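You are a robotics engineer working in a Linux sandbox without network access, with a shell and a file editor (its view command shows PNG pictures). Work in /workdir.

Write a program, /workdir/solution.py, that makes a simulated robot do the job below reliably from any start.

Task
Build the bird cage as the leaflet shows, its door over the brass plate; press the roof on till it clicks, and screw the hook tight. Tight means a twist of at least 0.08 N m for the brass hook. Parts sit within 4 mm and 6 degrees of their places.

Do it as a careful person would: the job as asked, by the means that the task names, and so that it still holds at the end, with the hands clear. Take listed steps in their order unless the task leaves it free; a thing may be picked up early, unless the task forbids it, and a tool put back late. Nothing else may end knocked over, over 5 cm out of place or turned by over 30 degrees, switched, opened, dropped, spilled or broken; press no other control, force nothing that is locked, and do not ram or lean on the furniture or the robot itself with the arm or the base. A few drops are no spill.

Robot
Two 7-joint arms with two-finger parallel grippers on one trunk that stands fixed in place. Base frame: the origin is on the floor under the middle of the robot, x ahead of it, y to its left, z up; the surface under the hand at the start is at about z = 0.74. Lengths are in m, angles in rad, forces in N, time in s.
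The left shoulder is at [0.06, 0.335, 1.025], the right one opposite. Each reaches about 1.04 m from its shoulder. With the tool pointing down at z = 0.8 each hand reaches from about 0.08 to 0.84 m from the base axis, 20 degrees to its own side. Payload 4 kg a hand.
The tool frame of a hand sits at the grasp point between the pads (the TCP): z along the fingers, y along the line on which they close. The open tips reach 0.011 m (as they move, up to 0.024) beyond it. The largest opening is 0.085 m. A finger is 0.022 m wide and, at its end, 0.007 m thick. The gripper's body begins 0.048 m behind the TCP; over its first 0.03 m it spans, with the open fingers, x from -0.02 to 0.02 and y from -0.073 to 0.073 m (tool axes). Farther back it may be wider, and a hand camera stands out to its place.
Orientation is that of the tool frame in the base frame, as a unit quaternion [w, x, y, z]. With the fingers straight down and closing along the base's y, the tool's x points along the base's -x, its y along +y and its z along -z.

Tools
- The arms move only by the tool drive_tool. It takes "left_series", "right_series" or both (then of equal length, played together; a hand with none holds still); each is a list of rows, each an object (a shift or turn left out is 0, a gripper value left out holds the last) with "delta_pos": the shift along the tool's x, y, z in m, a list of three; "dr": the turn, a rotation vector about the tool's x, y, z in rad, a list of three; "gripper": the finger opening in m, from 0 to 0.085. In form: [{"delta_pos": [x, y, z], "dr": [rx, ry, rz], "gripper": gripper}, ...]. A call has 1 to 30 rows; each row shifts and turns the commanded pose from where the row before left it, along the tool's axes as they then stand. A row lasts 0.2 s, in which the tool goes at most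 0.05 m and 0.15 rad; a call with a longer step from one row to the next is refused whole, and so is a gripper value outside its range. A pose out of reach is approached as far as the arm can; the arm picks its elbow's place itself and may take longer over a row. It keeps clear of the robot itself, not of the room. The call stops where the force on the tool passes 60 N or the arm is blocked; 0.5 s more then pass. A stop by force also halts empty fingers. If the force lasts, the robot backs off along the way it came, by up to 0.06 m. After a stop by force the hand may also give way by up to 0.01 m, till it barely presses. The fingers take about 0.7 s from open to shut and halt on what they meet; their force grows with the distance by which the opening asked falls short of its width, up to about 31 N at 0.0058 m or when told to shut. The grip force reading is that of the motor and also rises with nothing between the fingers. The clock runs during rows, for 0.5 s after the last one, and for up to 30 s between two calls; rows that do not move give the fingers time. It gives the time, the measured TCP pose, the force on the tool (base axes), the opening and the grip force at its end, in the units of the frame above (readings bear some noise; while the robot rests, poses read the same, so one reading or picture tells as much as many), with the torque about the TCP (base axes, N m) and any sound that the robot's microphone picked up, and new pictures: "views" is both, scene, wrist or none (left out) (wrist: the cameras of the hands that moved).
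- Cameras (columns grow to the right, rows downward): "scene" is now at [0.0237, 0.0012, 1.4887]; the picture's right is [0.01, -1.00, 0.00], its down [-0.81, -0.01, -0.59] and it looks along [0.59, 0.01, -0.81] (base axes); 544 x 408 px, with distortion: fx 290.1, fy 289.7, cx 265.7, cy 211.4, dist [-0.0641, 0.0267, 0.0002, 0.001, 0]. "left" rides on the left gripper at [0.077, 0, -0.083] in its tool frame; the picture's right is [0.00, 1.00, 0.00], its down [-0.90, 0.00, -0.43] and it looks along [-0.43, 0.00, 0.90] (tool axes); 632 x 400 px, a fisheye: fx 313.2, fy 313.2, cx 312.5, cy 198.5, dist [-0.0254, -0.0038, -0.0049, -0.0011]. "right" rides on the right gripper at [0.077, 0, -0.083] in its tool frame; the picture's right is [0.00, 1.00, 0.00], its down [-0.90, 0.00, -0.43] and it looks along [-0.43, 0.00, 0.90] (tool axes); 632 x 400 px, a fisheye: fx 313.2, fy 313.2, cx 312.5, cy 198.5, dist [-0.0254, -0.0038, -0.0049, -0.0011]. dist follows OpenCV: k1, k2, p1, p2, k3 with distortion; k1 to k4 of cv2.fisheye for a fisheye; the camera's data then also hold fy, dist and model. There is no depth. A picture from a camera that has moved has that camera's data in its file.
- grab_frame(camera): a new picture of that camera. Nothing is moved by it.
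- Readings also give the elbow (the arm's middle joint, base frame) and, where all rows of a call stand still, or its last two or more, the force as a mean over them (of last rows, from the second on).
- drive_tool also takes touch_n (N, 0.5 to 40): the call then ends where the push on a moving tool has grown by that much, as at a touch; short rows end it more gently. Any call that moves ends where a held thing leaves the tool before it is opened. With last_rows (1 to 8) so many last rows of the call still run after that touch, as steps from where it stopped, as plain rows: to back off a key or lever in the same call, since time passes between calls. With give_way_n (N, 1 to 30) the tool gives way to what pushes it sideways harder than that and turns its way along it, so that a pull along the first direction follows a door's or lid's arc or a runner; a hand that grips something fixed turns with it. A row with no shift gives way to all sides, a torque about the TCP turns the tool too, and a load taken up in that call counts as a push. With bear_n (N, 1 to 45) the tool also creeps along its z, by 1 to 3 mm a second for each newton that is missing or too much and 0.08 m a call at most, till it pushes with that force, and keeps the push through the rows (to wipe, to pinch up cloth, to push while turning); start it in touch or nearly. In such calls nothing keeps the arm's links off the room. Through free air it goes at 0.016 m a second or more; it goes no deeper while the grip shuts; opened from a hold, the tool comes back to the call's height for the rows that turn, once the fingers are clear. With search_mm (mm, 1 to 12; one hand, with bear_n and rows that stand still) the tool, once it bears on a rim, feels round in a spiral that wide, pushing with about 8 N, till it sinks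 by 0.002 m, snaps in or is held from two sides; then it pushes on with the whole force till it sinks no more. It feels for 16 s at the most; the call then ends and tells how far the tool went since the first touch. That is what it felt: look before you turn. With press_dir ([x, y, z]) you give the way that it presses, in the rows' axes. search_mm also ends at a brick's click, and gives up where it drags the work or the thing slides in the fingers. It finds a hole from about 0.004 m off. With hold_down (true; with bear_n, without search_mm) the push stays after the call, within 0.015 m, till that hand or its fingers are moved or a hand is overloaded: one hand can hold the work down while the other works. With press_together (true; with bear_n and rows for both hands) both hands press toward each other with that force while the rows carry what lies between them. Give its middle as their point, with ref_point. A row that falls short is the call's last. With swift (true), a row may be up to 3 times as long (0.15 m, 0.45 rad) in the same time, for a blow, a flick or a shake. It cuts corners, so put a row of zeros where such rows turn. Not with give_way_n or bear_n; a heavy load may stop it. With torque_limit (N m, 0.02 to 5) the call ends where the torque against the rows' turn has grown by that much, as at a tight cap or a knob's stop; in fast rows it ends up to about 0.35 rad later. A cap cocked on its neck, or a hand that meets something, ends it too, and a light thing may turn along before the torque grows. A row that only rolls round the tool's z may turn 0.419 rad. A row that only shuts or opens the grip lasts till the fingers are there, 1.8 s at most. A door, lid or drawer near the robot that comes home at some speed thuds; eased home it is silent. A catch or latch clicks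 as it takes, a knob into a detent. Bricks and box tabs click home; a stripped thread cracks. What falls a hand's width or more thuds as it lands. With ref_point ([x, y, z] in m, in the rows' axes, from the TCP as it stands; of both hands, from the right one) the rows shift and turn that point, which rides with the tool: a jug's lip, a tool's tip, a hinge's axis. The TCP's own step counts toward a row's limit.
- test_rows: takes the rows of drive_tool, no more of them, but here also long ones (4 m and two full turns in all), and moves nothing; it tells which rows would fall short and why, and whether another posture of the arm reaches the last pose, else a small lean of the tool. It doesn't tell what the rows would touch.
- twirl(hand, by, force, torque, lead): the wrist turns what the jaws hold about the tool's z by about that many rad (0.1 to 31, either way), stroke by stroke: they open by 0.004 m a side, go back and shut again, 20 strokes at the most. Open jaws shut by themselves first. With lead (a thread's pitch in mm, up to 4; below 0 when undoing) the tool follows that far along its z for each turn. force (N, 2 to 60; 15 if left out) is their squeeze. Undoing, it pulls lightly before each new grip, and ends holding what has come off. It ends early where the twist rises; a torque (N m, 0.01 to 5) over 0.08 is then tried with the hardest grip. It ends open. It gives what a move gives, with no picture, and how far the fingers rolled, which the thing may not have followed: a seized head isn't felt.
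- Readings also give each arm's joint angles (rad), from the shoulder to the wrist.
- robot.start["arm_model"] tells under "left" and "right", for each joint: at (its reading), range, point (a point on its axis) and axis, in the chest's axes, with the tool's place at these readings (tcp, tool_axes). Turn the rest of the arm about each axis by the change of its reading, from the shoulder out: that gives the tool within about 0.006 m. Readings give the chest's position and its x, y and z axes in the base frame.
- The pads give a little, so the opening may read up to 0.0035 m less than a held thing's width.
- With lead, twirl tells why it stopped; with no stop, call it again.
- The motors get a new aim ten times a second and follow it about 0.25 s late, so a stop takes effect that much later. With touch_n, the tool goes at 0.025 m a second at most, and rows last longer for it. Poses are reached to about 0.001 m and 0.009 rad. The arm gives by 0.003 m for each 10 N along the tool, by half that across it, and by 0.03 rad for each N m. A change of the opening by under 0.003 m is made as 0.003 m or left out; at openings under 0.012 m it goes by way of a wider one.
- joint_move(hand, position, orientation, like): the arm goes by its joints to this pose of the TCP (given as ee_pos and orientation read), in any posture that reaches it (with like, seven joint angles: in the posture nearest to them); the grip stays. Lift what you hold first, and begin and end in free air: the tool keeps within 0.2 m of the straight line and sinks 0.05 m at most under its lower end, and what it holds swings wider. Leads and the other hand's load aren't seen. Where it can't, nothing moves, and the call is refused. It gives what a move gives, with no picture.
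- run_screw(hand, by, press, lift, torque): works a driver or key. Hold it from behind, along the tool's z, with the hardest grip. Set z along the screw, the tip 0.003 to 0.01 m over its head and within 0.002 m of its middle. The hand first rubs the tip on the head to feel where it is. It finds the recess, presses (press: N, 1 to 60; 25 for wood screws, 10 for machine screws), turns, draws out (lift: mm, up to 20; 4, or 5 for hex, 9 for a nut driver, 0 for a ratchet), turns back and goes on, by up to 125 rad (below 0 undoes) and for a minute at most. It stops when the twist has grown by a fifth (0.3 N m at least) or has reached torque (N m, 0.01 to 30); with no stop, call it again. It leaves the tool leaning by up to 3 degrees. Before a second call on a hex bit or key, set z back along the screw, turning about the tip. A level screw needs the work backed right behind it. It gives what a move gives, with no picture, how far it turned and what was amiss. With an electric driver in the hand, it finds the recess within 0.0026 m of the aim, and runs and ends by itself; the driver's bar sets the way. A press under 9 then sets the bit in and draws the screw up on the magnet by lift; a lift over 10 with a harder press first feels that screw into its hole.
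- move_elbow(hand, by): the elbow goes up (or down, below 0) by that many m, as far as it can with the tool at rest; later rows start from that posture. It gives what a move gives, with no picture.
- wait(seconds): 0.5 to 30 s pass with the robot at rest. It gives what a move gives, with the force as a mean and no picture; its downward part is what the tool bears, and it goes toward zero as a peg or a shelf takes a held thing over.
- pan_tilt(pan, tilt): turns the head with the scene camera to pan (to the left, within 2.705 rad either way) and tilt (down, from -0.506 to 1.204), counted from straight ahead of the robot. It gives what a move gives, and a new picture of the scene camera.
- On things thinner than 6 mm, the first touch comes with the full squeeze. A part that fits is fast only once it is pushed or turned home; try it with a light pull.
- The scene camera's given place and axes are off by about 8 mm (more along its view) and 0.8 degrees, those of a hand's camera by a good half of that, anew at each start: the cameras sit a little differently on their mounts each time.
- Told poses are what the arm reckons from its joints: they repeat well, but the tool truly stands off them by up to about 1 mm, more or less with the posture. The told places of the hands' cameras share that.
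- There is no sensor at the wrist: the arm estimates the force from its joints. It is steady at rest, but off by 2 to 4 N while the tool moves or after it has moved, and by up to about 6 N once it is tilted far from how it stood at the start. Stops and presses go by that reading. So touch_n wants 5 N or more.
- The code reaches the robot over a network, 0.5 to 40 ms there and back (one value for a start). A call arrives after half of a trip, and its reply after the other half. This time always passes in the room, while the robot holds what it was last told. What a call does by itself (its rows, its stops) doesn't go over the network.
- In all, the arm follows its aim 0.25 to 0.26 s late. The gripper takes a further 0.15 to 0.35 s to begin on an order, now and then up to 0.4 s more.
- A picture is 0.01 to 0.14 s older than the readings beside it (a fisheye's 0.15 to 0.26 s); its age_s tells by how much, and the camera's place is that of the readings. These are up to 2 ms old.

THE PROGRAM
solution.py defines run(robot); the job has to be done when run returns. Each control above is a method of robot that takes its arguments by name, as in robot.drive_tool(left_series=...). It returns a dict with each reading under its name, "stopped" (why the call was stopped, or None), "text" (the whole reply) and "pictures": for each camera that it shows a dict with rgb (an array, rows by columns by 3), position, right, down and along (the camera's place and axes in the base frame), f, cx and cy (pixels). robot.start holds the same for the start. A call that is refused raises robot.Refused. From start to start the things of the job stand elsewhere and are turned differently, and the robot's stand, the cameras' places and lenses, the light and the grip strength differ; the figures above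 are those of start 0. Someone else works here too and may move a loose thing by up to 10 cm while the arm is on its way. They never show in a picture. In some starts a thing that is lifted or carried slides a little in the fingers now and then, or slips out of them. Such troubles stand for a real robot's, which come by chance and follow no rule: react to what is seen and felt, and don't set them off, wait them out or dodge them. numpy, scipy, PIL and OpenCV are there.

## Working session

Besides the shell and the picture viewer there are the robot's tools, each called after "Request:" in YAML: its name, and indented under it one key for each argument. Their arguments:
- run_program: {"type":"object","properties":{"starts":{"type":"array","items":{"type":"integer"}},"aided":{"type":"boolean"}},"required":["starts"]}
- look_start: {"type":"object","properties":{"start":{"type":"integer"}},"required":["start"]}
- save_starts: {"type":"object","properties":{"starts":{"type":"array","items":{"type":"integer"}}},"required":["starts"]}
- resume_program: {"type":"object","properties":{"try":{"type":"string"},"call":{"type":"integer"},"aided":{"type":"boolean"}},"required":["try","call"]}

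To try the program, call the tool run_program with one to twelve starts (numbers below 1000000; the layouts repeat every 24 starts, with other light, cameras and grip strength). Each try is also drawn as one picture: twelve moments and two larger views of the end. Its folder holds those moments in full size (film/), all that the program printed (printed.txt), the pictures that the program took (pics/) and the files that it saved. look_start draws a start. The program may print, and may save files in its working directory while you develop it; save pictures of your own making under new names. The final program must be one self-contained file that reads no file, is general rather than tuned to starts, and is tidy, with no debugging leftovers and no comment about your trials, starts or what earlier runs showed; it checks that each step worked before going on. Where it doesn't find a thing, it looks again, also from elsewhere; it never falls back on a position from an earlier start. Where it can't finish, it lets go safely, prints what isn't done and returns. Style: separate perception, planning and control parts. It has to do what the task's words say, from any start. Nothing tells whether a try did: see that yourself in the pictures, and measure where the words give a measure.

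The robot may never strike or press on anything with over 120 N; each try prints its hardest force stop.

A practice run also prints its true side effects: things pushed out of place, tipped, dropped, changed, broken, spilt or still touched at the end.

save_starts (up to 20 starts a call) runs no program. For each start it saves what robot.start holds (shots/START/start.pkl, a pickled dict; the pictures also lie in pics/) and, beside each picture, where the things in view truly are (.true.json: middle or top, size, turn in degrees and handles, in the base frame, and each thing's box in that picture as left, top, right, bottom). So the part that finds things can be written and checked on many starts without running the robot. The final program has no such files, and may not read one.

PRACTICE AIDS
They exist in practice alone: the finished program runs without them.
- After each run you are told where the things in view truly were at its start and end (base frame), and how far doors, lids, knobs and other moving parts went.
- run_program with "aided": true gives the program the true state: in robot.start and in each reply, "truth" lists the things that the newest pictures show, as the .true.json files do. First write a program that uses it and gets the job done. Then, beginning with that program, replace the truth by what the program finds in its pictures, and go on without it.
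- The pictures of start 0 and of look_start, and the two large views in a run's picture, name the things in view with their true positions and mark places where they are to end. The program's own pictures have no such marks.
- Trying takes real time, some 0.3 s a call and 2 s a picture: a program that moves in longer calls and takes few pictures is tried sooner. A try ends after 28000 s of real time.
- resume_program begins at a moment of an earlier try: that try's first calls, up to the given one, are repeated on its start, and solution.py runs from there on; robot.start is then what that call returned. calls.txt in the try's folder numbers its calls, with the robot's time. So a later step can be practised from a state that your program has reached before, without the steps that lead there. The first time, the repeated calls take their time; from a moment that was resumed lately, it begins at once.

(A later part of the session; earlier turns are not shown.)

View /workdir/pics/v.png

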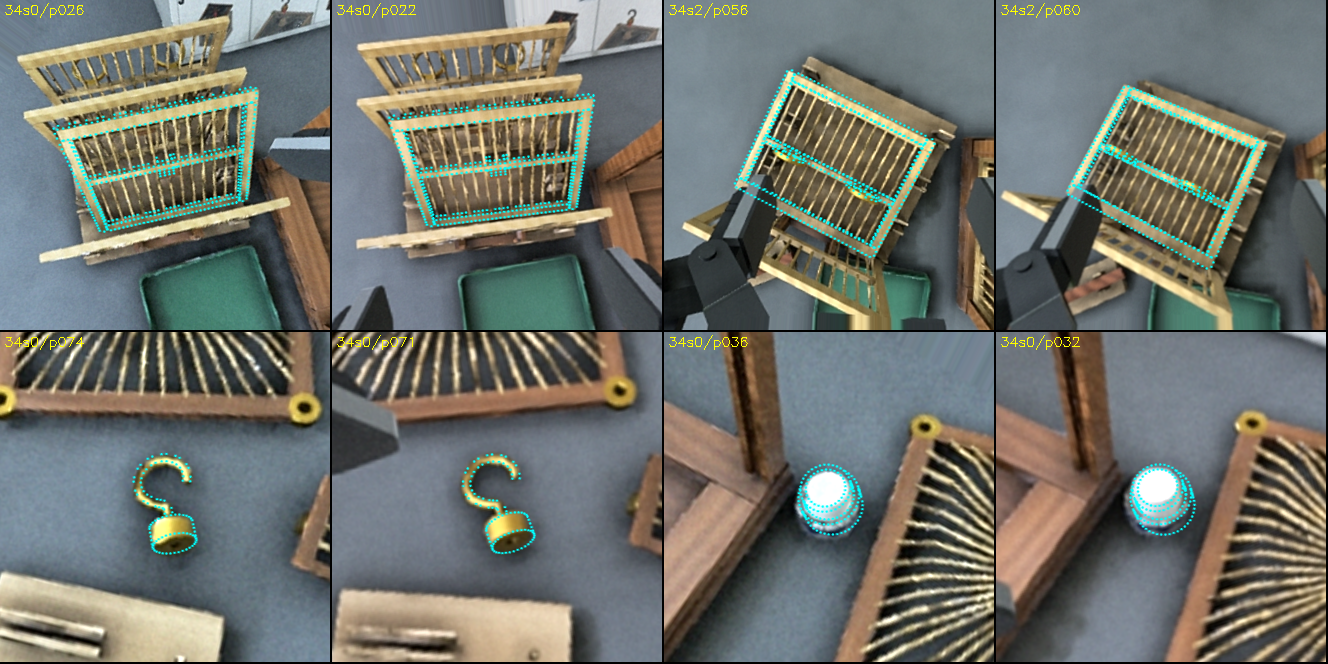

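```bash
cd /workdir; wc -l src/*.py; cat src/00_head.py src/10_models.py
```

```text
    98 src/00_head.py
   288 src/10_models.py
   328 src/20_vision.py
   170 src/25_search.py
   228 src/30_scene.py
   101 src/40_reach.py
   358 src/50_plans.py
   165 src/60_arm.py
   193 src/70_crew.py
   257 src/75_handling.py
   143 src/80_job.py
  2329 total
"""Builds the bird cage in the leaflet's order with two arms.

The file has four parts:
  models      the measured shapes of the kit's parts, the hand and the room
  perception  finds parts in the pictures and fits their poses to the edges seen
  planning    arm postures, grips and the place to which the grille rack is drawn
  control     arm moves, and the assembly steps with their checks

Poses are 4 x 4 matrices in the base frame, in metres. Shapes are written in millimetres.
"""
import contextlib
import itertools
import math
import re
from collections import namedtuple
from functools import cached_property, lru_cache

import cv2
import numpy as np
from numpy.linalg import inv as inverse
from scipy.ndimage import gaussian_filter, gaussian_filter1d, maximum_filter
from scipy.spatial.transform import Rotation

MM = 0.001
DEG = math.pi / 180
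TABLE_Z = 0.74
UP = np.array([0.0, 0.0, 1.0])


def shift(x=0.0, y=0.0, z=0.0):
    pose = np.eye(4)
    pose[:3, 3] = x, y, z
    return pose


def turn(axis, degrees):
    i, j = {"x": (1, 2), "y": (2, 0), "z": (0, 1)}[axis]
    pose = np.eye(4)
    pose[i, i] = pose[j, j] = math.cos(degrees * DEG)
    pose[j, i] = math.sin(degrees * DEG)
    pose[i, j] = -pose[j, i]
    return pose


def twist(six):
    """The pose of a shift and a rotation vector."""
    pose = shift(*six[:3])
    pose[:3, :3] = Rotation.from_rotvec(six[3:]).as_matrix()
    return pose


def untwist(pose):
    return np.r_[pose[:3, 3], Rotation.from_matrix(pose[:3, :3]).as_rotvec()]


def apply(pose, points):
    return np.asarray(points) @ pose[:3, :3].T + pose[:3, 3]


def unit(vectors):
    return vectors / (np.linalg.norm(vectors, axis=-1, keepdims=True) + 1e-12)


def raised(pose, height):
    return shift(z=height) @ pose


def yaw_of(pose):
    return math.atan2(pose[1, 0], pose[0, 0]) / DEG


def tilt_of(pose):
    return math.acos(np.clip(pose[2, 2], -1, 1)) / DEG


def upright(x, y, z, yaw):
    return shift(x, y, z) @ turn("z", yaw)


def levelled(pose):
    return upright(*pose[:3, 3], yaw_of(pose))


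def trued(pose):
    """The pose levelled, unless it is far from upright."""
    return levelled(pose) if tilt_of(pose) < 6 else pose


def gap(a, b):
    """Distance (m) and angle (degrees) between two poses."""
    six = untwist(inverse(a) @ b)
    return np.linalg.norm(six[:3]), np.linalg.norm(six[3:]) / DEG


def blend(a, b, share):
    return a @ twist(untwist(inverse(a) @ b) * share)


# ======================================================================================
# Models
# ======================================================================================

# Colour of each material against the table's grey: log brightness, log(R/B), log(G/R),
# then the spread of each.
MATERIALS = {
    "table": (0.0, 0.02, 0.0, 0.6, 0.14, 0.08),
    "wood": (-0.25, 0.73, -0.38, 0.7, 0.26, 0.12),
    "bamboo": (0.2, 0.62, -0.22, 0.6, 0.20, 0.08),
    "pine": (0.0, 0.44, -0.19, 0.6, 0.16, 0.08),
    "brass": (0.25, 1.05, -0.26, 0.6, 0.32, 0.10),
    "green": (-0.25, -0.19, 0.36, 0.7, 0.16, 0.16),
    "china": (0.8, 0.05, -0.03, 0.22, 0.16, 0.09),
    "blue": (0.0, -0.4, 0.08, 0.7, 0.4, 0.15),
    "rubber": (-0.6, 0.05, -0.02, 0.6, 0.2, 0.12),
    "steel": (0.25, 0.0, 0.0, 0.6, 0.2, 0.12),
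    "hollow": (-0.4, 0.1, -0.03, 0.9, 0.5, 0.25),
    "unknown": (0.0, 0.0, 0.0, 3.0, 3.0, 3.0),
    "hand": (0.0, 0.0, 0.0, 3.0, 3.0, 3.0),
}
MATERIAL = {name: index for index, name in enumerate(MATERIALS)}
COLOURS = np.array(list(MATERIALS.values()), np.float32)

Solid = namedtuple("Solid", "pose half round material traced bore", defaults=[0.0])


def box(material, x, y, z, traced=True):
    spans = np.array([x, y, z], float) * MM
    return Solid(shift(*spans.mean(1)), abs(spans[:, 1] - spans[:, 0]) / 2, False, material, traced)


def rod(material, start, end, diameter, traced=True):
    start, end = np.array(start, float) * MM, np.array(end, float) * MM
    pose = shift(*(start + end) / 2)
    pose[:3, :3] = Rotation.align_vectors([end - start], [UP])[0].as_matrix()
    half = np.array([diameter * MM, diameter * MM, np.linalg.norm(end - start)]) / 2
    return Solid(pose, half, True, material, traced)


def disc(material, diameter, z, at=(0, 0), traced=True):
    return rod(material, (*at, z[0]), (*at, z[1]), diameter, traced)


def tube(material, diameter, bore, z, traced=True):
    return disc(material, diameter, z, traced=traced)._replace(bore=bore * MM / 2)


def wire(material, points, diameter):
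    return [rod(material, a, b, diameter) for a, b in zip(points, points[1:])]


def copies(solids, yaws):
    return [s._replace(pose=turn("z", yaw) @ s.pose) for yaw in yaws for s in solids]


def both(span):
    return [span, (-span[1], -span[0])]


class Shape:
    """A rigid thing made of boxes and cylinders, with points along its edges."""

    def __init__(self, solids, spacing=4.0):
        self.solids, self.spacing = solids, spacing
        self.axes = np.array([s.pose[:3, :3] for s in solids])
        self.centres = np.array([s.pose[:3, 3] for s in solids])
        self.halves = np.array([s.half for s in solids])
        self.round = np.array([s.round for s in solids])
        self.bores = np.array([s.bore for s in solids])
        self.materials = np.array([MATERIAL[s.material] for s in solids])
        self.low, self.high = self.bounds(np.eye(4))
        self.middle = (self.low + self.high) / 2

    def bounds(self, pose):
        x, y, z = np.moveaxis(abs(pose[:3, :3] @ self.axes) * self.halves[:, None], -1, 0)
        centres, extent = apply(pose, self.centres), np.where(self.round[:, None], np.hypot(x, y), x + y) + z
        return (centres - extent).min(0), (centres + extent).max(0)

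    @cached_property
    def creases(self):
        return [edge for solid in self.solids if solid.traced for edge in self._creases(solid)]

    @cached_property
    def cloud(self):
        """Points all over the shape, for judging clearances."""
        points = [edge[0] for solid in self.solids for edge in self._creases(solid)]
        points += [s.pose[:3, 3] + np.outer(self._along(s.half[2]), s.pose[:3, 2]) for s in self.solids if s.round]
        points = np.vstack(points)
        return points[np.unique(np.floor(points / (6 * MM)), axis=0, return_index=True)[1]]

    def filling(self, count):
        """Points spread evenly over the bulk of the shape, thin bars left out."""
        chance = np.random.default_rng(0)
        sizes = np.sort(self.halves, axis=1)
        areas = sizes[:, 2] * sizes[:, 1] * (sizes[:, 1] > 1.6 * MM)
        some = chance.choice(len(areas), count, p=areas / areas.sum())
        local = chance.uniform(-1, 1, (count, 3))
        local[:, :2] /= np.maximum(np.linalg.norm(local[:, :2], axis=1) * self.round[some], 1)[:, None]
        return self.centres[some] + np.einsum("mij,mj->mi", self.axes[some], local * self.halves[some])

    def _along(self, half):
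        count = int(2 * half / (self.spacing * MM))
        return ((np.arange(count) + 0.5) * 2 / max(count, 1) - 1) * max(half - MM, 0)

    def _creases(self, solid):
        axes = solid.pose[:3, :3]
        if solid.round:
            for radius, end in itertools.product((solid.half[0], solid.bore), (-1, 1)):
                if radius > 4 * MM:
                    count = int(2 * math.pi * radius / (self.spacing * MM)) + 4
                    angle = np.arange(count) * 2 * math.pi / count
                    out = np.c_[np.cos(angle), np.sin(angle), np.zeros(count)]
                    yield apply(solid.pose, out * radius + end * solid.half[2] * UP), np.cross(UP, out) @ axes.T
            return
        for i in range(3):
            steps = self._along(solid.half[i])
            for signs in itertools.product((-1, 1), repeat=2):
                points = np.tile((signs[:i] + (0,) + signs[i:]) * solid.half, (len(steps), 1))
                points[:, i] = steps
                yield apply(solid.pose, points), np.tile(axes[:, i], (len(steps), 1))

    def distance(self, points, limit=0.03):
        """The distance to the nearest of the points, up to a limit; below 0 inside."""
        points = points[((points > self.low - limit) & (points < self.high + limit)).all(1)]
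        local = abs((points - self.centres[:, None]) @ self.axes)
        local[self.round, :, 0] = np.hypot(local[self.round, :, 0], local[self.round, :, 1])
        local[self.round, :, 1] = -1
        excess = local - self.halves[:, None]
        distances = np.linalg.norm(np.maximum(excess, 0), axis=2) + np.minimum(excess.max(2), 0)
        return distances.min(initial=limit)

    def room_among(self, pose, things):
        """The distance from the shape at this pose to the nearest thing; below 0 if it reaches into one."""
        return min(thing.shape.distance(apply(inverse(thing.pose) @ pose, self.cloud)) for thing in things)

    def edges(self, eye):
        """Edge points and their directions, with the outlines of cylinders seen from eye."""
        edges = list(self.creases)
        for solid in self.solids:
            if solid.round and solid.traced:
                axis, centre, radius = solid.pose[:3, 2], solid.pose[:3, 3], solid.half[0]
                across = np.cross(axis, centre - eye)
                sine = radius / max(np.linalg.norm(across), radius)
                side = unit(across) * radius * math.sqrt(1 - sine ** 2)
                line = centre + np.cross(axis, unit(across)) * radius * sine + np.outer(self._along(solid.half[2]), axis)
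                edges += [(line + sign * side, np.tile(axis, (len(line), 1))) for sign in (-1, 1)]
        return np.vstack([e[0] for e in edges]), np.vstack([e[1] for e in edges])

    def cast(self, eye, rays):
        """Depth, solid index and face normal of each ray's first hit."""
        start = np.einsum("mji,mj->mi", self.axes, eye - self.centres)[:, None]
        way = rays @ self.axes + 1e-12
        half = self.halves[:, None]
        near = (-np.sign(way) * half - start) / way
        far = (np.sign(way) * half - start) / way
        curved = self.round
        a = (way[curved, :, :2] ** 2).sum(2)
        b = (way[curved, :, :2] * start[curved, :, :2]).sum(2)
        c = (start[curved, :, :2] ** 2).sum(2)
        outer, inner = (np.sqrt(np.maximum(b * b - a * (c - radii[curved, None] ** 2), 0))
                        for radii in (self.halves[:, 0], self.bores))
        in_bore = abs(a * np.maximum(near[curved, :, 2], (-b - outer) / a) + b) < inner
        near[curved, :, :2] = (np.where(in_bore, inner - b, -b - outer) / a)[..., None]
        far[curved, :, :2] = ((outer - b) / a)[..., None]
        entry = near.max(2)
        entry[(entry >= far.min(2)) | (entry <= 0)] = np.inf
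        first, each = entry.argmin(0), np.arange(len(rays))
        return entry[first, each], first, self.axes[first, :, near[first, each].argmax(1)]


GROOVE = 95.2 * MM      # from the cage's middle to the plane of a grille
SILL = 30 * MM          # the grilles stand this high in the frame
RECESS = 18 * MM        # and the floor pan this high
POST_TOP = 178.3 * MM
PIN_TOP = 188 * MM
PIN = 97.6              # mm from the middle to a pin or eyelet, along each axis
QUARTERS = (0, 90, 180, 270)

FRAME = Shape(
    [box("wood", (-107.2, 107.2), (-107.2, 107.2), (0, 10)),
     box("wood", (-80, 80), (-80, 80), (10, 18), traced=False),
     box("brass", (-106.8, -100.3), (-30, 30), (15, 28.5))]
    + copies([box("wood", (71.9, 106.2), (-106.2, 71.9), (10, 28)),
              box("wood", (91.4, 104.1), (91.4, 104.1), (28, 178.4)),
              box("wood", (86.4, 91.4), (98.9, 104.1), (28, 178.4)),
              box("wood", (98.9, 104.1), (86.4, 91.4), (28, 178.4)),
              box("wood", (86.4, 91.5), (86.4, 91.5), (28, 178.4)),
              disc("brass", 6.3, (178.4, 188), (PIN, PIN))], QUARTERS), spacing=6)

PLATE = np.linspace((-103.5, -27, 28.5), (-103.5, 27, 28.5), 13) * MM      # along the top of the brass plate

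PAN = Shape([box("green", (-67, 67), (-67, 67), (0, 3), traced=False)]
            + copies([box("green", (67.6, 70.3), (-63.3, 63.3), (2, 20.3), traced=False),
                      rod("green", (68.9, -63.3, 1.7), (68.9, 63.3, 1.7), 3)]
                     + wire("green", [(69, -63.3, 20.3), (69, 63.3, 20.3), (63.3, 69, 20.3)], 3), QUARTERS), spacing=5)

GRILLE_TOP = 148 * MM
BARS = np.arange(-6, 7) * 12.5


def grille(extras, opening=0):
    """x runs along a grille, y through it and z up from its foot."""
    rails = [box("bamboo", (-90, 90), (-3, 3), (136, 148)),
             box("bamboo", (-81, 81), (-3, 3), (78, 84.5)),
             box("bamboo", (-81, 81), (-3, 3), (0, 10))]
    stiles = [box("bamboo", x, (-3, 3), (0, 136)) for x in both((81, 90))]
    bars = [rod("bamboo", (x, 0, 85 if abs(x) < opening else 10), (x, 0, 136), 3, traced=False)
            for x in BARS]
    return Shape(rails + stiles + bars + extras, spacing=5)


RING = np.array([43.5, 24.5, 82])       # middle of a cup ring on the back grille
RING_ANGLES = np.linspace(0, 2 * math.pi, 17)

SIDE_GRILLE = grille([box("wood", (-11, 11), (3, 17), (64, 68))]
                     + [box("wood", x, (3, 17), (68, 82)) for x in both((7.5, 11))])
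BACK_GRILLE = grille([part for side in (-1, 1) for part in wire(
    "brass", [RING * (side, 1, 1) + (18 * math.cos(a), 18 * math.sin(a), 0) for a in RING_ANGLES], 3)])
FRONT_GRILLE = grille([box("wood", (-34, 34), (-12.8, -3), (12, 15))]
                      + [box("wood", x, (-12.8, 2.8), (15, 69)) for x in both((30.5, 34.2))]
                      + [box("wood", x, (-12.8, -9.8), (15, 69)) for x in both((25.3, 30.5))], opening=28)

SHELF = 18 * MM         # top of each holder's base plate
SLOTS = np.array([-83.5, -35, 20, 75]) * MM
RACK = Shape([box("pine", (-100, 100), (-100, 100), (0, 18))]
             + [box("pine", x, (slot / MM + y[0], slot / MM + y[1]), (18, 50), traced=False)
                for slot in SLOTS for x in both((75, 92)) for y in both((3.5, 7.5))], spacing=6)

PERCH = Shape([rod("wood", (-90, 0, 0), (90, 0, 0), 12)])
PERCH_HOLDER = Shape([box("pine", (-80, 80), (-22, 22), (0, 18))]
                     + [box("pine", x, y, (18, 34), traced=False) for x in both((55, 66)) for y in both((6.5, 10))])

CUP = Shape([tube("china", 30, 23.6, (1, 15.8)), tube("china", 37, 30.6, (13, 31)),
             disc("china", 23.7, (1, 2), traced=False), disc("hollow", 23.6, (2, 3.3)),
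             tube("hollow", 30.6, 23.7, (15.8, 16))], spacing=3)

DOOR = Shape([box("wood", (-29, 29), (-2.5, 2.5), (62.5, 72)), box("wood", (-22.2, 22.2), (-2.5, 2.5), (0, 8)),
              box("brass", (-6.8, 6.8), (-19.2, -2.5), (59.5, 71))]
             + [box("wood", x, (-2.5, 2.5), (0, 62.5)) for x in both((22.2, 29))]
             + [rod("bamboo", (x, 0, 8), (x, 0, 62.5), 3, traced=False) for x in (-11, 0, 11)], spacing=3)
DOOR_HOLDER = Shape([box("pine", (-64.8, 64.8), (-29.8, 29.8), (0, 17.5))]
                    + [box("pine", (-53.2, 3.2), y, (17.5, 42)) for y in both((4, 7))])

COLLAR = Shape([disc("brass", 25.8, (0, 12))], spacing=2)
HOOK = Shape(COLLAR.solids
             + wire("brass", [(0, 0, 12), (0, 0, 26)]
                    + [(16.1 * math.cos(a * DEG), 0, 44.5 + 16.1 * math.sin(a * DEG)) for a in range(-60, 211, 30)], 4.5),
             spacing=3)

HUB_TOP, STUD_TOP = 52 * MM, 63 * MM    # over the roof's underside
THREAD, THREAD_PITCH = 5.5 * MM, 1 * MM
ROOF = Shape([disc("wood", 39.5, (31.5, 36.5)), disc("wood", 27.6, (36.5, 52)), disc("brass", 4.6, (52, 63))]
             + copies([box("wood", (89.2, 103.7), (-90, 90), (0, 10)),
                       disc("brass", 20.5, (0, 10.2), (PIN, PIN)),
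                       disc("hollow", 8.3, (9, 10.25), (PIN, PIN))]
                      + [rod("bamboo", (17, y / 5, 31), (92, y, 11), 3, traced=False) for y in np.arange(-6, 7) * 14.5],
                      QUARTERS))

# The bare part of the table; the leaflet lies beyond it.
TABLE = Shape([box("table", (410, 850), (-600, 550), (700, 740), traced=False)])


def fingertip(opening):
    """How far the fingertips reach beyond the TCP at this opening."""
    return 0.0108 + math.sqrt(0.0575 ** 2 - (opening / 2 - 0.0057) ** 2) - 0.044


@lru_cache(maxsize=None)
def hand_shape(opening):
    """The gripper, its camera and the wrist, in the tool frame."""
    inner, tip = opening / 2 / MM, fingertip(opening) / MM
    hull = [box("hand", (-20, 20), (-42, 42), (-90, -48)), disc("hand", 78, (-310, -88)),
            box("hand", (-58, -36), (-15, 15), (-118, -78)), box("hand", (36, 100), (-15, 15), (-120, -78)),
            box("hand", (35, 78), (-47, 47), (-167, -133))]
    pads = []
    for side in (-1, 1):
        knuckle = (0, side * (54 + inner / 4), -59 - 0.6 * inner)
        pads += [box("rubber", (-11, 11), (side * inner, side * (inner + 1.5)), (tip - 37.5, tip))]
        hull += [box("steel", (-11, 11), (side * (inner + 1.5), side * (inner + 7)), (tip - 37.5, tip))]
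        hull += [box("hand", (-10, 10), (side * (inner + 7), side * (inner + 13.5)), (tip - 37, tip - 4)),
                 box("hand", (-14, 14), (side * (inner + 1), side * (inner + 29)), (tip - 51, tip - 37)),
                 rod("hand", (0, side * (inner + 24), tip - 43), knuckle, 16),
                 rod("hand", (0, side * 31, -80), np.add(knuckle, (0, side * 8, 0)), 20)]
        hull += [rod("hand", (x, side * (inner + 8), tip - 41), (x, side * 14, -72), 14) for x in (-13, 13)]
    return Shape(pads + [solid._replace(traced=False) for solid in hull], spacing=2)
```

```bash
cd /workdir; cat src/40_reach.py src/50_plans.py
```

```text
# ======================================================================================
# Planning: what the arms can reach
# ======================================================================================

SIGN = {"left": 1, "right": -1}
UPPER_ARM, FOREARM, WRIST = 0.4208, 0.3144, 0.3095
WRIST_LIMITS = np.array([3.054, 2.042, 3.054])
SWIVELS = np.arange(-40, 51, 10) * DEG      # of the elbow about the shoulder-wrist line, from straight up
ROOM = {"left": 0.47, "right": 0.53}        # a wrist farther out comes near to the railing or the wall
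TOO_HARD = 30.0
TRAVEL_Z = 1.03

Posture = namedtuple("Posture", "strain joints elbow")


def shoulder(side):
    return np.array([0.06, 0.335 * SIGN[side], 1.025])


def wrist_of(poses):
    return poses[..., :3, 3] - WRIST * poses[..., :3, 2]


def posture(side, poses):
    """The easiest way to hold the arm through a path: its strain, first joints and elbows."""
    poses = np.reshape(poses, (-1, 4, 4))
    line = wrist_of(poses) - shoulder(side)
    span = np.linalg.norm(line, axis=1, keepdims=True)
    if span.max() > UPPER_ARM + FOREARM - 0.003 or span.min() < 0.255:
        return Posture(np.inf, None, None)
    line = line / span
    above = unit(UP - line * line[:, 2:])
    outward = np.cross(above, line) * SIGN[side]
    along = (UPPER_ARM ** 2 - FOREARM ** 2 + span ** 2) / (2 * span)
    swivel = SWIVELS[:, None, None]
    upper = along * line + np.sqrt(UPPER_ARM ** 2 - along ** 2) * (np.cos(swivel) * above + np.sin(swivel) * outward)
    fore = unit(span * line - upper)
    hinge = unit(np.cross(upper, fore))
    hand = np.stack([np.cross(hinge, fore), hinge, fore], -2) @ (poses[:, :3, :3] * (-1, -1, 1))
    wrists = np.array([np.stack([np.arctan2(flip * hand[..., 1, 2], flip * hand[..., 0, 2]),
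                                 flip * np.arccos(np.clip(hand[..., 2, 2], -1, 1)),
                                 np.arctan2(flip * hand[..., 2, 1], -flip * hand[..., 2, 0])], -1)
                       for flip in (1, -1)])
    elbows = shoulder(side) + upper
    margin = (WRIST_LIMITS - abs(np.unwrap(wrists, axis=2))).min((2, 3))
    strain = ((SWIVELS / 0.7) ** 2 + (wrists[..., 0] ** 2).max(2) / 4
              + (np.maximum(0.45 - margin, 0) / 0.12) ** 2 + np.where(margin < 0.08, np.inf, 0)
              + (np.maximum(0.3 - abs(wrists[..., 1]).min(2), 0) / 0.12) ** 2
              + (np.maximum(abs(elbows[..., 1]).max(1) - 0.48, 0) / 0.03) ** 2
              + (max((wrist_of(poses)[:, 1] * SIGN[side]).max() - ROOM[side], 0) / 0.008) ** 2
              + (max(span.max() - 0.70, 0) / 0.012) ** 2 + (max(0.30 - span.min(), 0) / 0.02) ** 2)
    flip, best = np.unravel_index(strain.argmin(), strain.shape)
    joints = np.r_[shoulder_joints(unit(upper[best, 0]), fore[best, 0], line[0]), wrists[flip, best, 0]]
    joints[::2] *= SIGN[side] * np.array([-1, 1, 1, 1])
    return Posture(strain[flip, best], joints, elbows[best])


def shoulder_joints(upper, fore, heading):
    lean = 1 if upper[:2] @ heading[:2] >= 0 else -1
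    first, second = math.atan2(lean * upper[1], lean * upper[0]), lean * math.acos(upper[2])
    x, y, z = fore @ (turn("z", first / DEG) @ turn("y", second / DEG))[:3, :3]
    return first, second, math.atan2(y, x), math.acos(z)


def line_path(start, end, step=0.04, angle=7.0, long_way=False):
    """Poses along a straight way, without its start. The long way turns the other way round."""
    six = untwist(inverse(start) @ end)
    degrees = np.linalg.norm(six[3:]) / DEG
    if long_way:
        six[3:] *= 1 - 360 / degrees
        degrees = 360 - degrees
    count = max(1, math.ceil(np.linalg.norm(six[:3]) / step), math.ceil(degrees / angle))
    shares = np.arange(1, count + 1)[:, None] / count
    steps = np.tile(np.eye(4), (count, 1, 1))
    steps[:, :3, 3], steps[:, :3, :3] = shares * six[:3], Rotation.from_rotvec(shares * six[3:]).as_matrix()
    return list(start @ steps)


def path_through(poses, step=0.04, angle=7.0):
    return [pose for a, b in zip(poses, poses[1:]) for pose in line_path(a, b, step, angle)]


def drawn_in(side, pose):
    """The pose, moved level toward the shoulder till it is within easy reach."""
    line = wrist_of(pose) - shoulder(side)
    allowed = math.sqrt(max(0.712 ** 2 - line[2] ** 2, 0))
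    return shift(*line[:2] * (min(allowed / np.linalg.norm(line[:2]), 1) - 1)) @ pose


def lofted(side, pose):
    """The pose, lifted clear of all that stands on the table."""
    return drawn_in(side, raised(pose, max(TRAVEL_Z - pose[2, 3], 0)))


def viewpoint(target, azimuth, elevation, distance, roll=0):
    """The tool pose whose camera looks at target along a heading, tipped down by elevation."""
    camera = (shift(*target) @ turn("z", azimuth) @ turn("y", 90 + elevation)
              @ turn("z", roll - 90) @ shift(z=-distance))
    return camera @ inverse(MOUNT)


# ======================================================================================
# Planning: grips, transfers, views and the way of the rack
# ======================================================================================

CARRY_Z = TABLE_Z + PIN_TOP + 16 * MM   # a carried part's underside passes this high
UNSEAT = 0.05                           # a part is free of its holder this far up
BACK_OFF = 0.04                         # the last stretch to a grip runs along the fingers
STAND_BY = 0.15                         # a hand that takes a part over first stands this far from it


class Grips(namedtuple("Grips", "width opening poses turns")):
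    """The ways to hold a part.

    width: of the part between the pads; opening: of the fingers on their way to it;
    poses: tool poses in the part's frame, each with its cost; turns: yaws at which the part looks the same.
    """

    @property
    def release(self):
        return min(self.width + 0.008, self.opening)


Transfer = namedtuple("Transfer", "cost grip start_turn goal_turn long_way joints relay", defaults=[None])
# The other hand's share in a transfer: its grip and first joints, and the part's pose as it changes hands.
Relay = namedtuple("Relay", "grip joints meeting")
# How the left camera looks at a place; the right one's is mirrored. With a sweep, it waits and
# first looks that many degrees further round, and swings over for a second look.
View = namedtuple("View", "azimuth elevation distance sweep", defaults=[0])


def pinch(x, y, z, width, yaw=0, lean=0, camera=1):
    """A tool pose from above with the middle of its fingertips at (x, y, z).

    It closes across the direction yaw; lean tips the wrist toward that direction,
    and camera tells whether the camera rides on that side (1) or on the other (-1).
    """
    return (shift(x * MM, y * MM, z * MM) @ turn("z", yaw) @ turn("y", lean) @ turn("z", 90 - 90 * camera)
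            @ turn("x", 180) @ shift(z=-fingertip(width)))


def dip(lean):
    """How far a leaning fingertip's corner lies under its middle, in mm."""
    return 11 * abs(math.sin(lean * DEG))


def rail_grip(x, lean, camera):
    """A tool pose that holds a grille's top rail flat between the pads."""
    return pinch(x, 0, 142, 0.006, 0, lean, camera) @ shift(z=0.017)


PAN_GRIPS = Grips(0.003, 0.03, [(pinch(x, -68.5, 11, 0.003, 0, 0, camera), (x / 40) ** 2)
                                for x in (-20, 0, 20) for camera in (1, -1)], QUARTERS)
GRILLE_GRIPS = Grips(0.006, 0.03, [(rail_grip(x, lean, camera), (x / 25) ** 2 + (lean / 30) ** 2)
                                   for x in (-30, -15, 0, 15, 30) for lean in range(-50, 51, 5)
                                   for camera in (1, -1) if camera * lean < 25], (0,))
CUP_GRIPS = Grips(0.037, 0.06, [(pinch(-5 * math.sin(lean * DEG), 0, 13.5 + dip(lean), 0.037, 0, lean, -1),
                                 (lean / 40) ** 2) for lean in (35, 45, 55)], range(0, 360, 10))
PERCH_GRIPS = Grips(0.012, 0.035, [(pinch(x, 0, dip(lean) - depth, 0.012, 0, lean, camera),
                                    (x / 25) ** 2 + (lean / 20) ** 2 + 10 - depth)
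                                   for x in (-30, -15, 0, 15, 30) for lean, depth in ((-15, 10), (0, 10), (15, 10), (0, 3.5))
                                   for camera in (1, -1)], (0, 180))
DOOR_GRIPS = Grips(0.014, 0.032, [(pinch(0, -4 - 11 * math.cos(lean * DEG), 55, 0.014, -90, lean, camera),
                                   ((lean - 25) / 15) ** 2 + 6 * (camera < 0))
                                  for lean in range(10, 51, 5) for camera in (1, -1)], (0,))
ROOF_GRIPS = Grips(0.0275, 0.06, [(pinch(0, 0, 38, 0.0275, yaw, lean, camera) @ shift(z=-dip(lean) * MM),
                                  (lean / 10) ** 2)
                                 for yaw in (0, 45) for lean in (0, 10, 20) for camera in (1, -1)], QUARTERS)
HOOK_GRIPS = Grips(0.026, 0.04, [(pinch(0, 0, 3, 0.026), 0)], (0, 180))


def all_round(z, width, opening, depths, tips, turns=(0,)):
    """Grips that close along a part's x at the height z, coming from directions tipped so far from its top.

    The fingertips pass the part's middle by one of the depths.
    """
    return Grips(width, opening, [(shift(z=z * MM) @ turn("x", tip) @ pinch(0, 0, -depth, width, 90, 0, camera),
                                   max(depths) - depth) for tip in tips for depth in depths for camera in (1, -1)], turns)


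# How the other hand takes a part that lies badly. A grille is held by two of its bars.
BAR_GRIPS = all_round(104, 0.053, 0.0555, (2, 3.5), (-90, 90))
RELAY_GRIPS = {SIDE_GRILLE: BAR_GRIPS, BACK_GRILLE: BAR_GRIPS, FRONT_GRILLE: BAR_GRIPS,
               CUP: all_round(20, 0.037, 0.055, (6,), range(90, 181, 15), range(0, 360, 20)),
               DOOR: all_round(36, 0.058, 0.072, (1.3, 4, 7), (-120, -105, -90, -75, 75, 90, 105, 120)),
               HOOK: all_round(6, 0.026, 0.04, (3, 6), (-150, -135, -120, -105, 105, 120, 135, 150))}


class Clutter:
    """The things that a hand has to keep clear of."""

    def __init__(self, things):
        self.points = np.vstack([apply(thing.pose, thing.shape.cloud) for thing in things])

    def clearance(self, shape, poses, limit=0.03):
        return min(shape.distance(apply(inverse(pose), self.points), limit) for pose in poses)

    def crowding(self, poses, opening):
        """A cost that grows as a hand at these poses comes near to anything."""
        room = self.clearance(hand_shape(opening), poses, 0.012)
        return ((0.012 - room) / 0.003) ** 2 if room > 1.5 * MM else np.inf


def at_height(pose, z):
    return raised(pose, z - pose[2, 3])


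def carry_height(shape, goal):
    return max(CARRY_Z - shape.low[2], goal[2, 3] + 0.022)


def way_out(side, shape, part_pose, grip, height):
    """Tool poses from a grip up to the carrying height: straight up first, then drawn in if need be."""
    low, rise = part_pose @ grip, max(height + shape.low[2] - shape.bounds(part_pose)[0][2], 0.01)
    return [low, raised(low, min(UNSEAT, rise)), drawn_in(side, raised(low, rise))]


def way_in(goal, grip, height):
    return [at_height(goal, height) @ grip, goal @ grip]


def lay_by(side, over):
    """Where a hand that has taken a part over waits with it, beside its pose over the goal."""
    return shift(y=0.14 * SIGN[side]) @ over


def stop_cost(side, clutter, way, opening):
    """How hard a way to or from a grip is on the arm, and how near to things it takes the hand."""
    low = min(way, key=lambda pose: pose[2, 3])
    strain = posture(side, way + [low @ shift(z=-BACK_OFF)]).strain
    if strain > TOO_HARD:
        return np.inf
    return strain + clutter.crowding([raised(low, z) for z in (0.008, 0.04, 0.08, 0.12)], opening)


class Route:
    """Plans how a part gets to its goal among the other things."""

    def __init__(self, part, goal, grips, things):
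        self.shape, self.origin, self.goal, self.grips = part.shape, trued(part.pose), goal, grips
        self.things = [thing for thing in things if thing is not part]
        self.clutter, self.height = Clutter(self.things), carry_height(part.shape, goal)

    def way_out(self, side, grip):
        return way_out(side, self.shape, self.origin, grip, self.height)

    def start_cost(self, side, grips, grip):
        low, free, high = way = self.way_out(side, grip)
        if hand_shape(grips.width).bounds(low)[0][2] < TABLE_Z + MM:
            return np.inf
        cost = stop_cost(side, self.clutter, way, grips.opening)
        if cost < TOO_HARD:
            hand, approach = hand_shape(grips.opening), [low, low @ shift(z=-BACK_OFF)]
            if min(self.clutter.clearance(hand, approach), hand.room_among(low, self.things)) < 0.5 * MM:
                return np.inf
            rise = [pose @ inverse(grip) for pose in line_path(free, high, 0.03)]
            if np.linalg.norm((high - low)[:2, 3]) > MM and self.clutter.clearance(self.shape, rise) < 6 * MM:
                return np.inf
        return cost

    def ends(self, side):
        """Yields each grip with the turns of the goal at which it can be used, and their costs."""
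        for grip, cost in self.grips.poses:
            ways = [(turn("z", yaw), way_in(self.goal @ turn("z", yaw), grip, self.height)) for yaw in self.grips.turns]
            ends = [(cost + stop_cost(side, self.clutter, way, self.grips.release), last) for last, way in ways]
            if min(end[0] for end in ends) < TOO_HARD:
                yield grip, [end for end in ends if end[0] < TOO_HARD]

    def direct(self, side):
        """The easiest way for one hand to take the part to its goal, or None."""
        options, plans = [], []
        for grip, ends in self.ends(side):
            for first in (turn("z", yaw) for yaw in self.grips.turns):
                a = self.start_cost(side, self.grips, first @ grip)
                options += [Transfer(a + b, grip, first, last, False, None) for b, last in ends if a + b < TOO_HARD]
        for option in sorted(options, key=lambda option: option.cost)[:60]:
            low, free, high = self.way_out(side, option.start_turn @ option.grip)
            over, end = way_in(self.goal @ option.goal_turn, option.grip, self.height)
            for long_way in (False, True)[:1 + (gap(high, over)[1] > 60)]:
                way = [lofted(side, low), low, free, high] + line_path(high, over, 0.08, 15, long_way) + [end]
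                strain, joints, _ = posture(side, way)
                if strain < TOO_HARD:
                    plans.append(option._replace(cost=option.cost + strain + len(way) / 20, long_way=long_way, joints=joints))
        return min(plans, key=lambda plan: plan.cost, default=None)

    def relayed(self, giver, taker):
        """The easiest way for one hand to pick the part up and pass it to the other one in the air, or None."""
        if self.shape not in RELAY_GRIPS:
            return None
        holds, plans = RELAY_GRIPS[self.shape], []
        picks = [(cost + self.start_cost(giver, holds, turn("z", yaw) @ grip), turn("z", yaw) @ grip)
                 for grip, cost in holds.poses for yaw in holds.turns]
        takes = sorted((Transfer(cost, grip, turn("z", yaw), last, False, None) for grip, ends in self.ends(taker)
                        for cost, last in sorted(ends, key=lambda end: end[0])[:2] for yaw in self.grips.turns),
                       key=lambda take: take.cost)
        for pick_cost, pick in sorted(picks, key=lambda pick: pick[0])[:6]:
            if pick_cost > TOO_HARD:
                break
            giving = [Thing("hand", hand_shape(holds.opening), pick @ shift(z=-back)) for back in (0, 0.03)]
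            fitting = (take for take in takes if self._clear_of(giving, take.start_turn @ take.grip))
            meetings = self._meetings(giver, pick)
            for take, (cost, relay) in itertools.product(itertools.islice(fitting, 8), meetings):
                meet = relay.meeting @ take.start_turn @ take.grip
                over, end = way_in(self.goal @ take.goal_turn, take.grip, self.height)
                way = [meet @ shift(z=-STAND_BY), meet] + line_path(meet, lay_by(taker, over), 0.08, 15) + [over, end]
                strain, joints, _ = posture(taker, way)
                if strain < TOO_HARD:
                    plans.append(take._replace(cost=take.cost + pick_cost + cost + strain + len(way) / 20,
                                               joints=joints, relay=relay))
        return min(plans, key=lambda plan: plan.cost, default=None)

    def _clear_of(self, hands, grip):
        hand = hand_shape(self.grips.opening)
        return all(hand.room_among(grip @ shift(z=-back), hands) > 1.5 * MM for back in (0, 0.02, 0.05))

    def _meetings(self, side, grip):
        """The easiest ways in which a hand can hold the part out to the other one, with their costs."""
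        low, free, high = self.way_out(side, grip)
        meetings = []
        for heading, pitch, roll in itertools.product((-120, -90, -60, -30), (0, 25, 50, 75), range(0, 360, 30)):
            tool = shift(0.45, 0, 1.12) @ turn("z", SIGN[side] * heading) @ turn("y", 90 + pitch) @ turn("z", roll)
            way = [lofted(side, low), low, free, high] + line_path(high, tool, 0.08, 15) + [tool @ shift(z=-0.08)]
            strain, joints, _ = posture(side, way)
            meetings.append((strain + len(way) / 20 + ((heading + 90) / 40) ** 2, Relay(grip, joints, tool @ inverse(grip))))
        return [meeting for meeting in meetings if meeting[0] < 15]


def grille_seat(frame, facing):
    """Where a grille stands whose y axis points into the cage, facing that many degrees from its back."""
    return frame @ turn("z", facing - 90) @ shift(0, -GROOVE, SILL)


def drag_stops(start, heading, distance, yaw):
    """The rack's poses as it is turned on the spot, drawn straight and turned again.

    Its handle is the front grille, which would slide in its slot if pushed sideways.
    """
    turned = upright(*start[:3, 3], heading)
    drawn = turned @ shift(y=-distance)
    return [start, turned, drawn, upright(*drawn[:3, 3], yaw)]


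def plan_handle_grip(side, stops, handle):
    """The best grip on the handle for taking the rack through its stops, and the joints to begin with."""
    places = [pose @ handle for a, b in zip(stops, stops[1:]) for pose in [a] + line_path(a, b, 0.03, 10)]
    options = []
    for lean, camera in itertools.product((-20, 0, 20), (1, -1)):
        grip = rail_grip(0, lean, camera)
        way = [place @ grip for place in places]
        strain, joints, _ = posture(side, [lofted(side, way[0])] + way + [lofted(side, way[-1])])
        options.append((strain + (lean / 20) ** 2, grip, joints))
    cost, grip, joints = min(options, key=lambda option: option[0])
    return (grip, joints) if cost < TOO_HARD else None


def plan_drag(side, rack, front, things, price):
    """The rack's stops on a free way to the place that price likes best, or None.

    things are those that do not ride on the rack; price gives a cost for each of many rack poses.
    """
    yaws = yaw_of(rack.pose) + np.arange(-60, 61, 5)
    distances = np.arange(-18, 19) * 0.01
    drawn = np.array([[drag_stops(rack.pose, yaw, distance, yaw)[2] for distance in distances] for yaw in yaws])
    ends = np.tile(np.array([turn("z", yaw) for yaw in yaws]), (len(yaws), len(distances), 1, 1, 1))
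    ends[..., 3] = drawn[:, :, None, :, 3]
    points = np.unique(np.round(Clutter(things).points[:, :2] / 0.008), axis=0) * 0.008
    points = points[np.linalg.norm(points - rack.pose[:2, 3], axis=1) < 0.35]
    room = np.array([abs((points - row[..., None, :2, 3]) @ row[..., :2, :2] - (0, 0.005)).max(-1).min(-1, initial=1)
                     for row in ends])
    mid_yaw, mid_distance = len(yaws) // 2, len(distances) // 2
    free = room >= min(0.117, room[mid_yaw, mid_distance, mid_yaw] - MM)
    free &= (abs(ends[..., 1, 3]) < 0.42) & (ends[..., 0, 3] > 0.56) & (ends[..., 0, 3] < 0.83)
    i, j, k = np.indices(free.shape)
    costs = price(ends) + (abs(i - mid_yaw) + abs(j - mid_distance) + abs(k - i)) / 2

    def between(a, b):
        return slice(min(a, b), max(a, b) + 1)

    tried = 0
    for i, j, k in sorted(np.argwhere(free & (costs < 2 * TOO_HARD)).tolist(), key=lambda index: costs[tuple(index)]):
        if (free[mid_yaw, mid_distance, between(mid_yaw, i)].all() and free[i, between(mid_distance, j), i].all()
                and free[i, j, between(i, k)].all()):
            stops = drag_stops(rack.pose, yaws[i], distances[j], yaws[k])
            if plan_handle_grip(side, stops, inverse(rack.pose) @ levelled(front.pose)):
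                return stops
            tried += 1
            if tried == 200:
                break
    return None


def reach_price(side, rack, seats, things):
    """Prices rack poses by how hard they make it to take grilles to their seats."""
    clutter = Clutter(things)

    def price(ends):
        total = 0
        for part, seat in seats.items():
            height = carry_height(part.shape, seat)
            lift = UNSEAT if part.shape is BACK_GRILLE else height - part.pose[2, 3]
            easiest = np.full(ends.shape[:-2], np.inf)
            for grip, cost in GRILLE_GRIPS.poses:
                cost += stop_cost(side, clutter, way_in(seat, grip, height), GRILLE_GRIPS.opening)
                if cost < TOO_HARD:
                    wrists = ends @ np.r_[wrist_of(inverse(rack.pose) @ raised(part.pose, lift) @ grip), 1]
                    span = np.linalg.norm(wrists[..., :3] - shoulder(side), axis=-1)
                    easiest = np.minimum(easiest, cost + (np.maximum(span - 0.69, 0) / 0.008) ** 2)
            total = total + np.where(easiest < 18, easiest, np.inf)
        return total
    return price


def home_price(home):
    """Prices rack poses by how far they are from home."""
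    def price(ends):
        distance = np.linalg.norm(ends[..., :2, 3] - home[:2, 3], axis=-1)
        degrees = np.arccos(np.clip(ends[..., :2, 0] @ home[:2, 0], -1, 1)) / DEG
        return (distance / 0.006) ** 2 + (degrees / 4) ** 2
    return price


def body(side, pose, elbow):
    """Balls that cover an arm: their middles and radii."""
    joints = [shoulder(side), elbow, wrist_of(pose), apply(pose, (0, 0, -0.06))]
    middles = np.vstack([np.linspace(a, b, 8) for a, b in zip(joints, joints[1:])]
                        + [apply(pose, [(0.075, 0, -0.12), (0, 0.035, -0.01), (0, -0.035, -0.01)])])
    return middles, np.r_[np.full(24, 0.058), 0.05, 0.035, 0.035]


def room_between(a, b):
    return (np.linalg.norm(a[0][:, None] - b[0], axis=2) - a[1][:, None] - b[1]).min()


def plan_views(side, target, wish, things, passing, hovering):
    """Where a hand's camera sees target as nearly as it can from the wished view.

    It waits clear of the other arm's passing bodies, and sweeps clear of the hovering one.
    Yields the way there, the arc of the sweep and the joints to begin with, the best first.
    """
    clutter, options = Clutter(things), []
    for across, up, back, roll, share in itertools.product(range(-45, 46, 15), (-15, 0, 15), (0, 0.04, 0.08),
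                                                           range(0, 360, 45), (1, 0.6, 0) if wish.sweep else (1,)):
        sweep = wish.sweep * share
        azimuths = SIGN[side] * (wish.azimuth + across + np.linspace(sweep, 0, math.ceil(abs(sweep) / 15) + 1))
        arc = [viewpoint(target, azimuth, wish.elevation + up, wish.distance + back, roll) for azimuth in azimuths]
        standoff = shift(*unit((arc[0] @ MOUNT)[:3, 3] - target) * 0.06) @ arc[0]
        way = [lofted(side, standoff), standoff]
        strain, joints, elbows = posture(side, way + arc)
        cost = strain + (across / 12) ** 2 + (up / 15) ** 2 + back / 0.03 + (roll % 180 > 0) + 12 * (1 - share) ** 2
        if cost < TOO_HARD:
            options.append((cost, way, arc, joints, elbows[len(way):]))
    for _, way, arc, joints, elbows in sorted(options, key=lambda option: option[0]):
        own = [body(side, pose, elbow) for pose, elbow in zip(arc, elbows)]
        rooms = [room_between(own[0], other) for other in passing] + [room_between(one, hovering) for one in own]
        if min(rooms) > 0.025 and min(middles[:, 2].min() for middles, _ in own) > 0.8:
            if clutter.clearance(hand_shape(0.085), way + arc) > 0.025:
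                yield way, arc, joints
```

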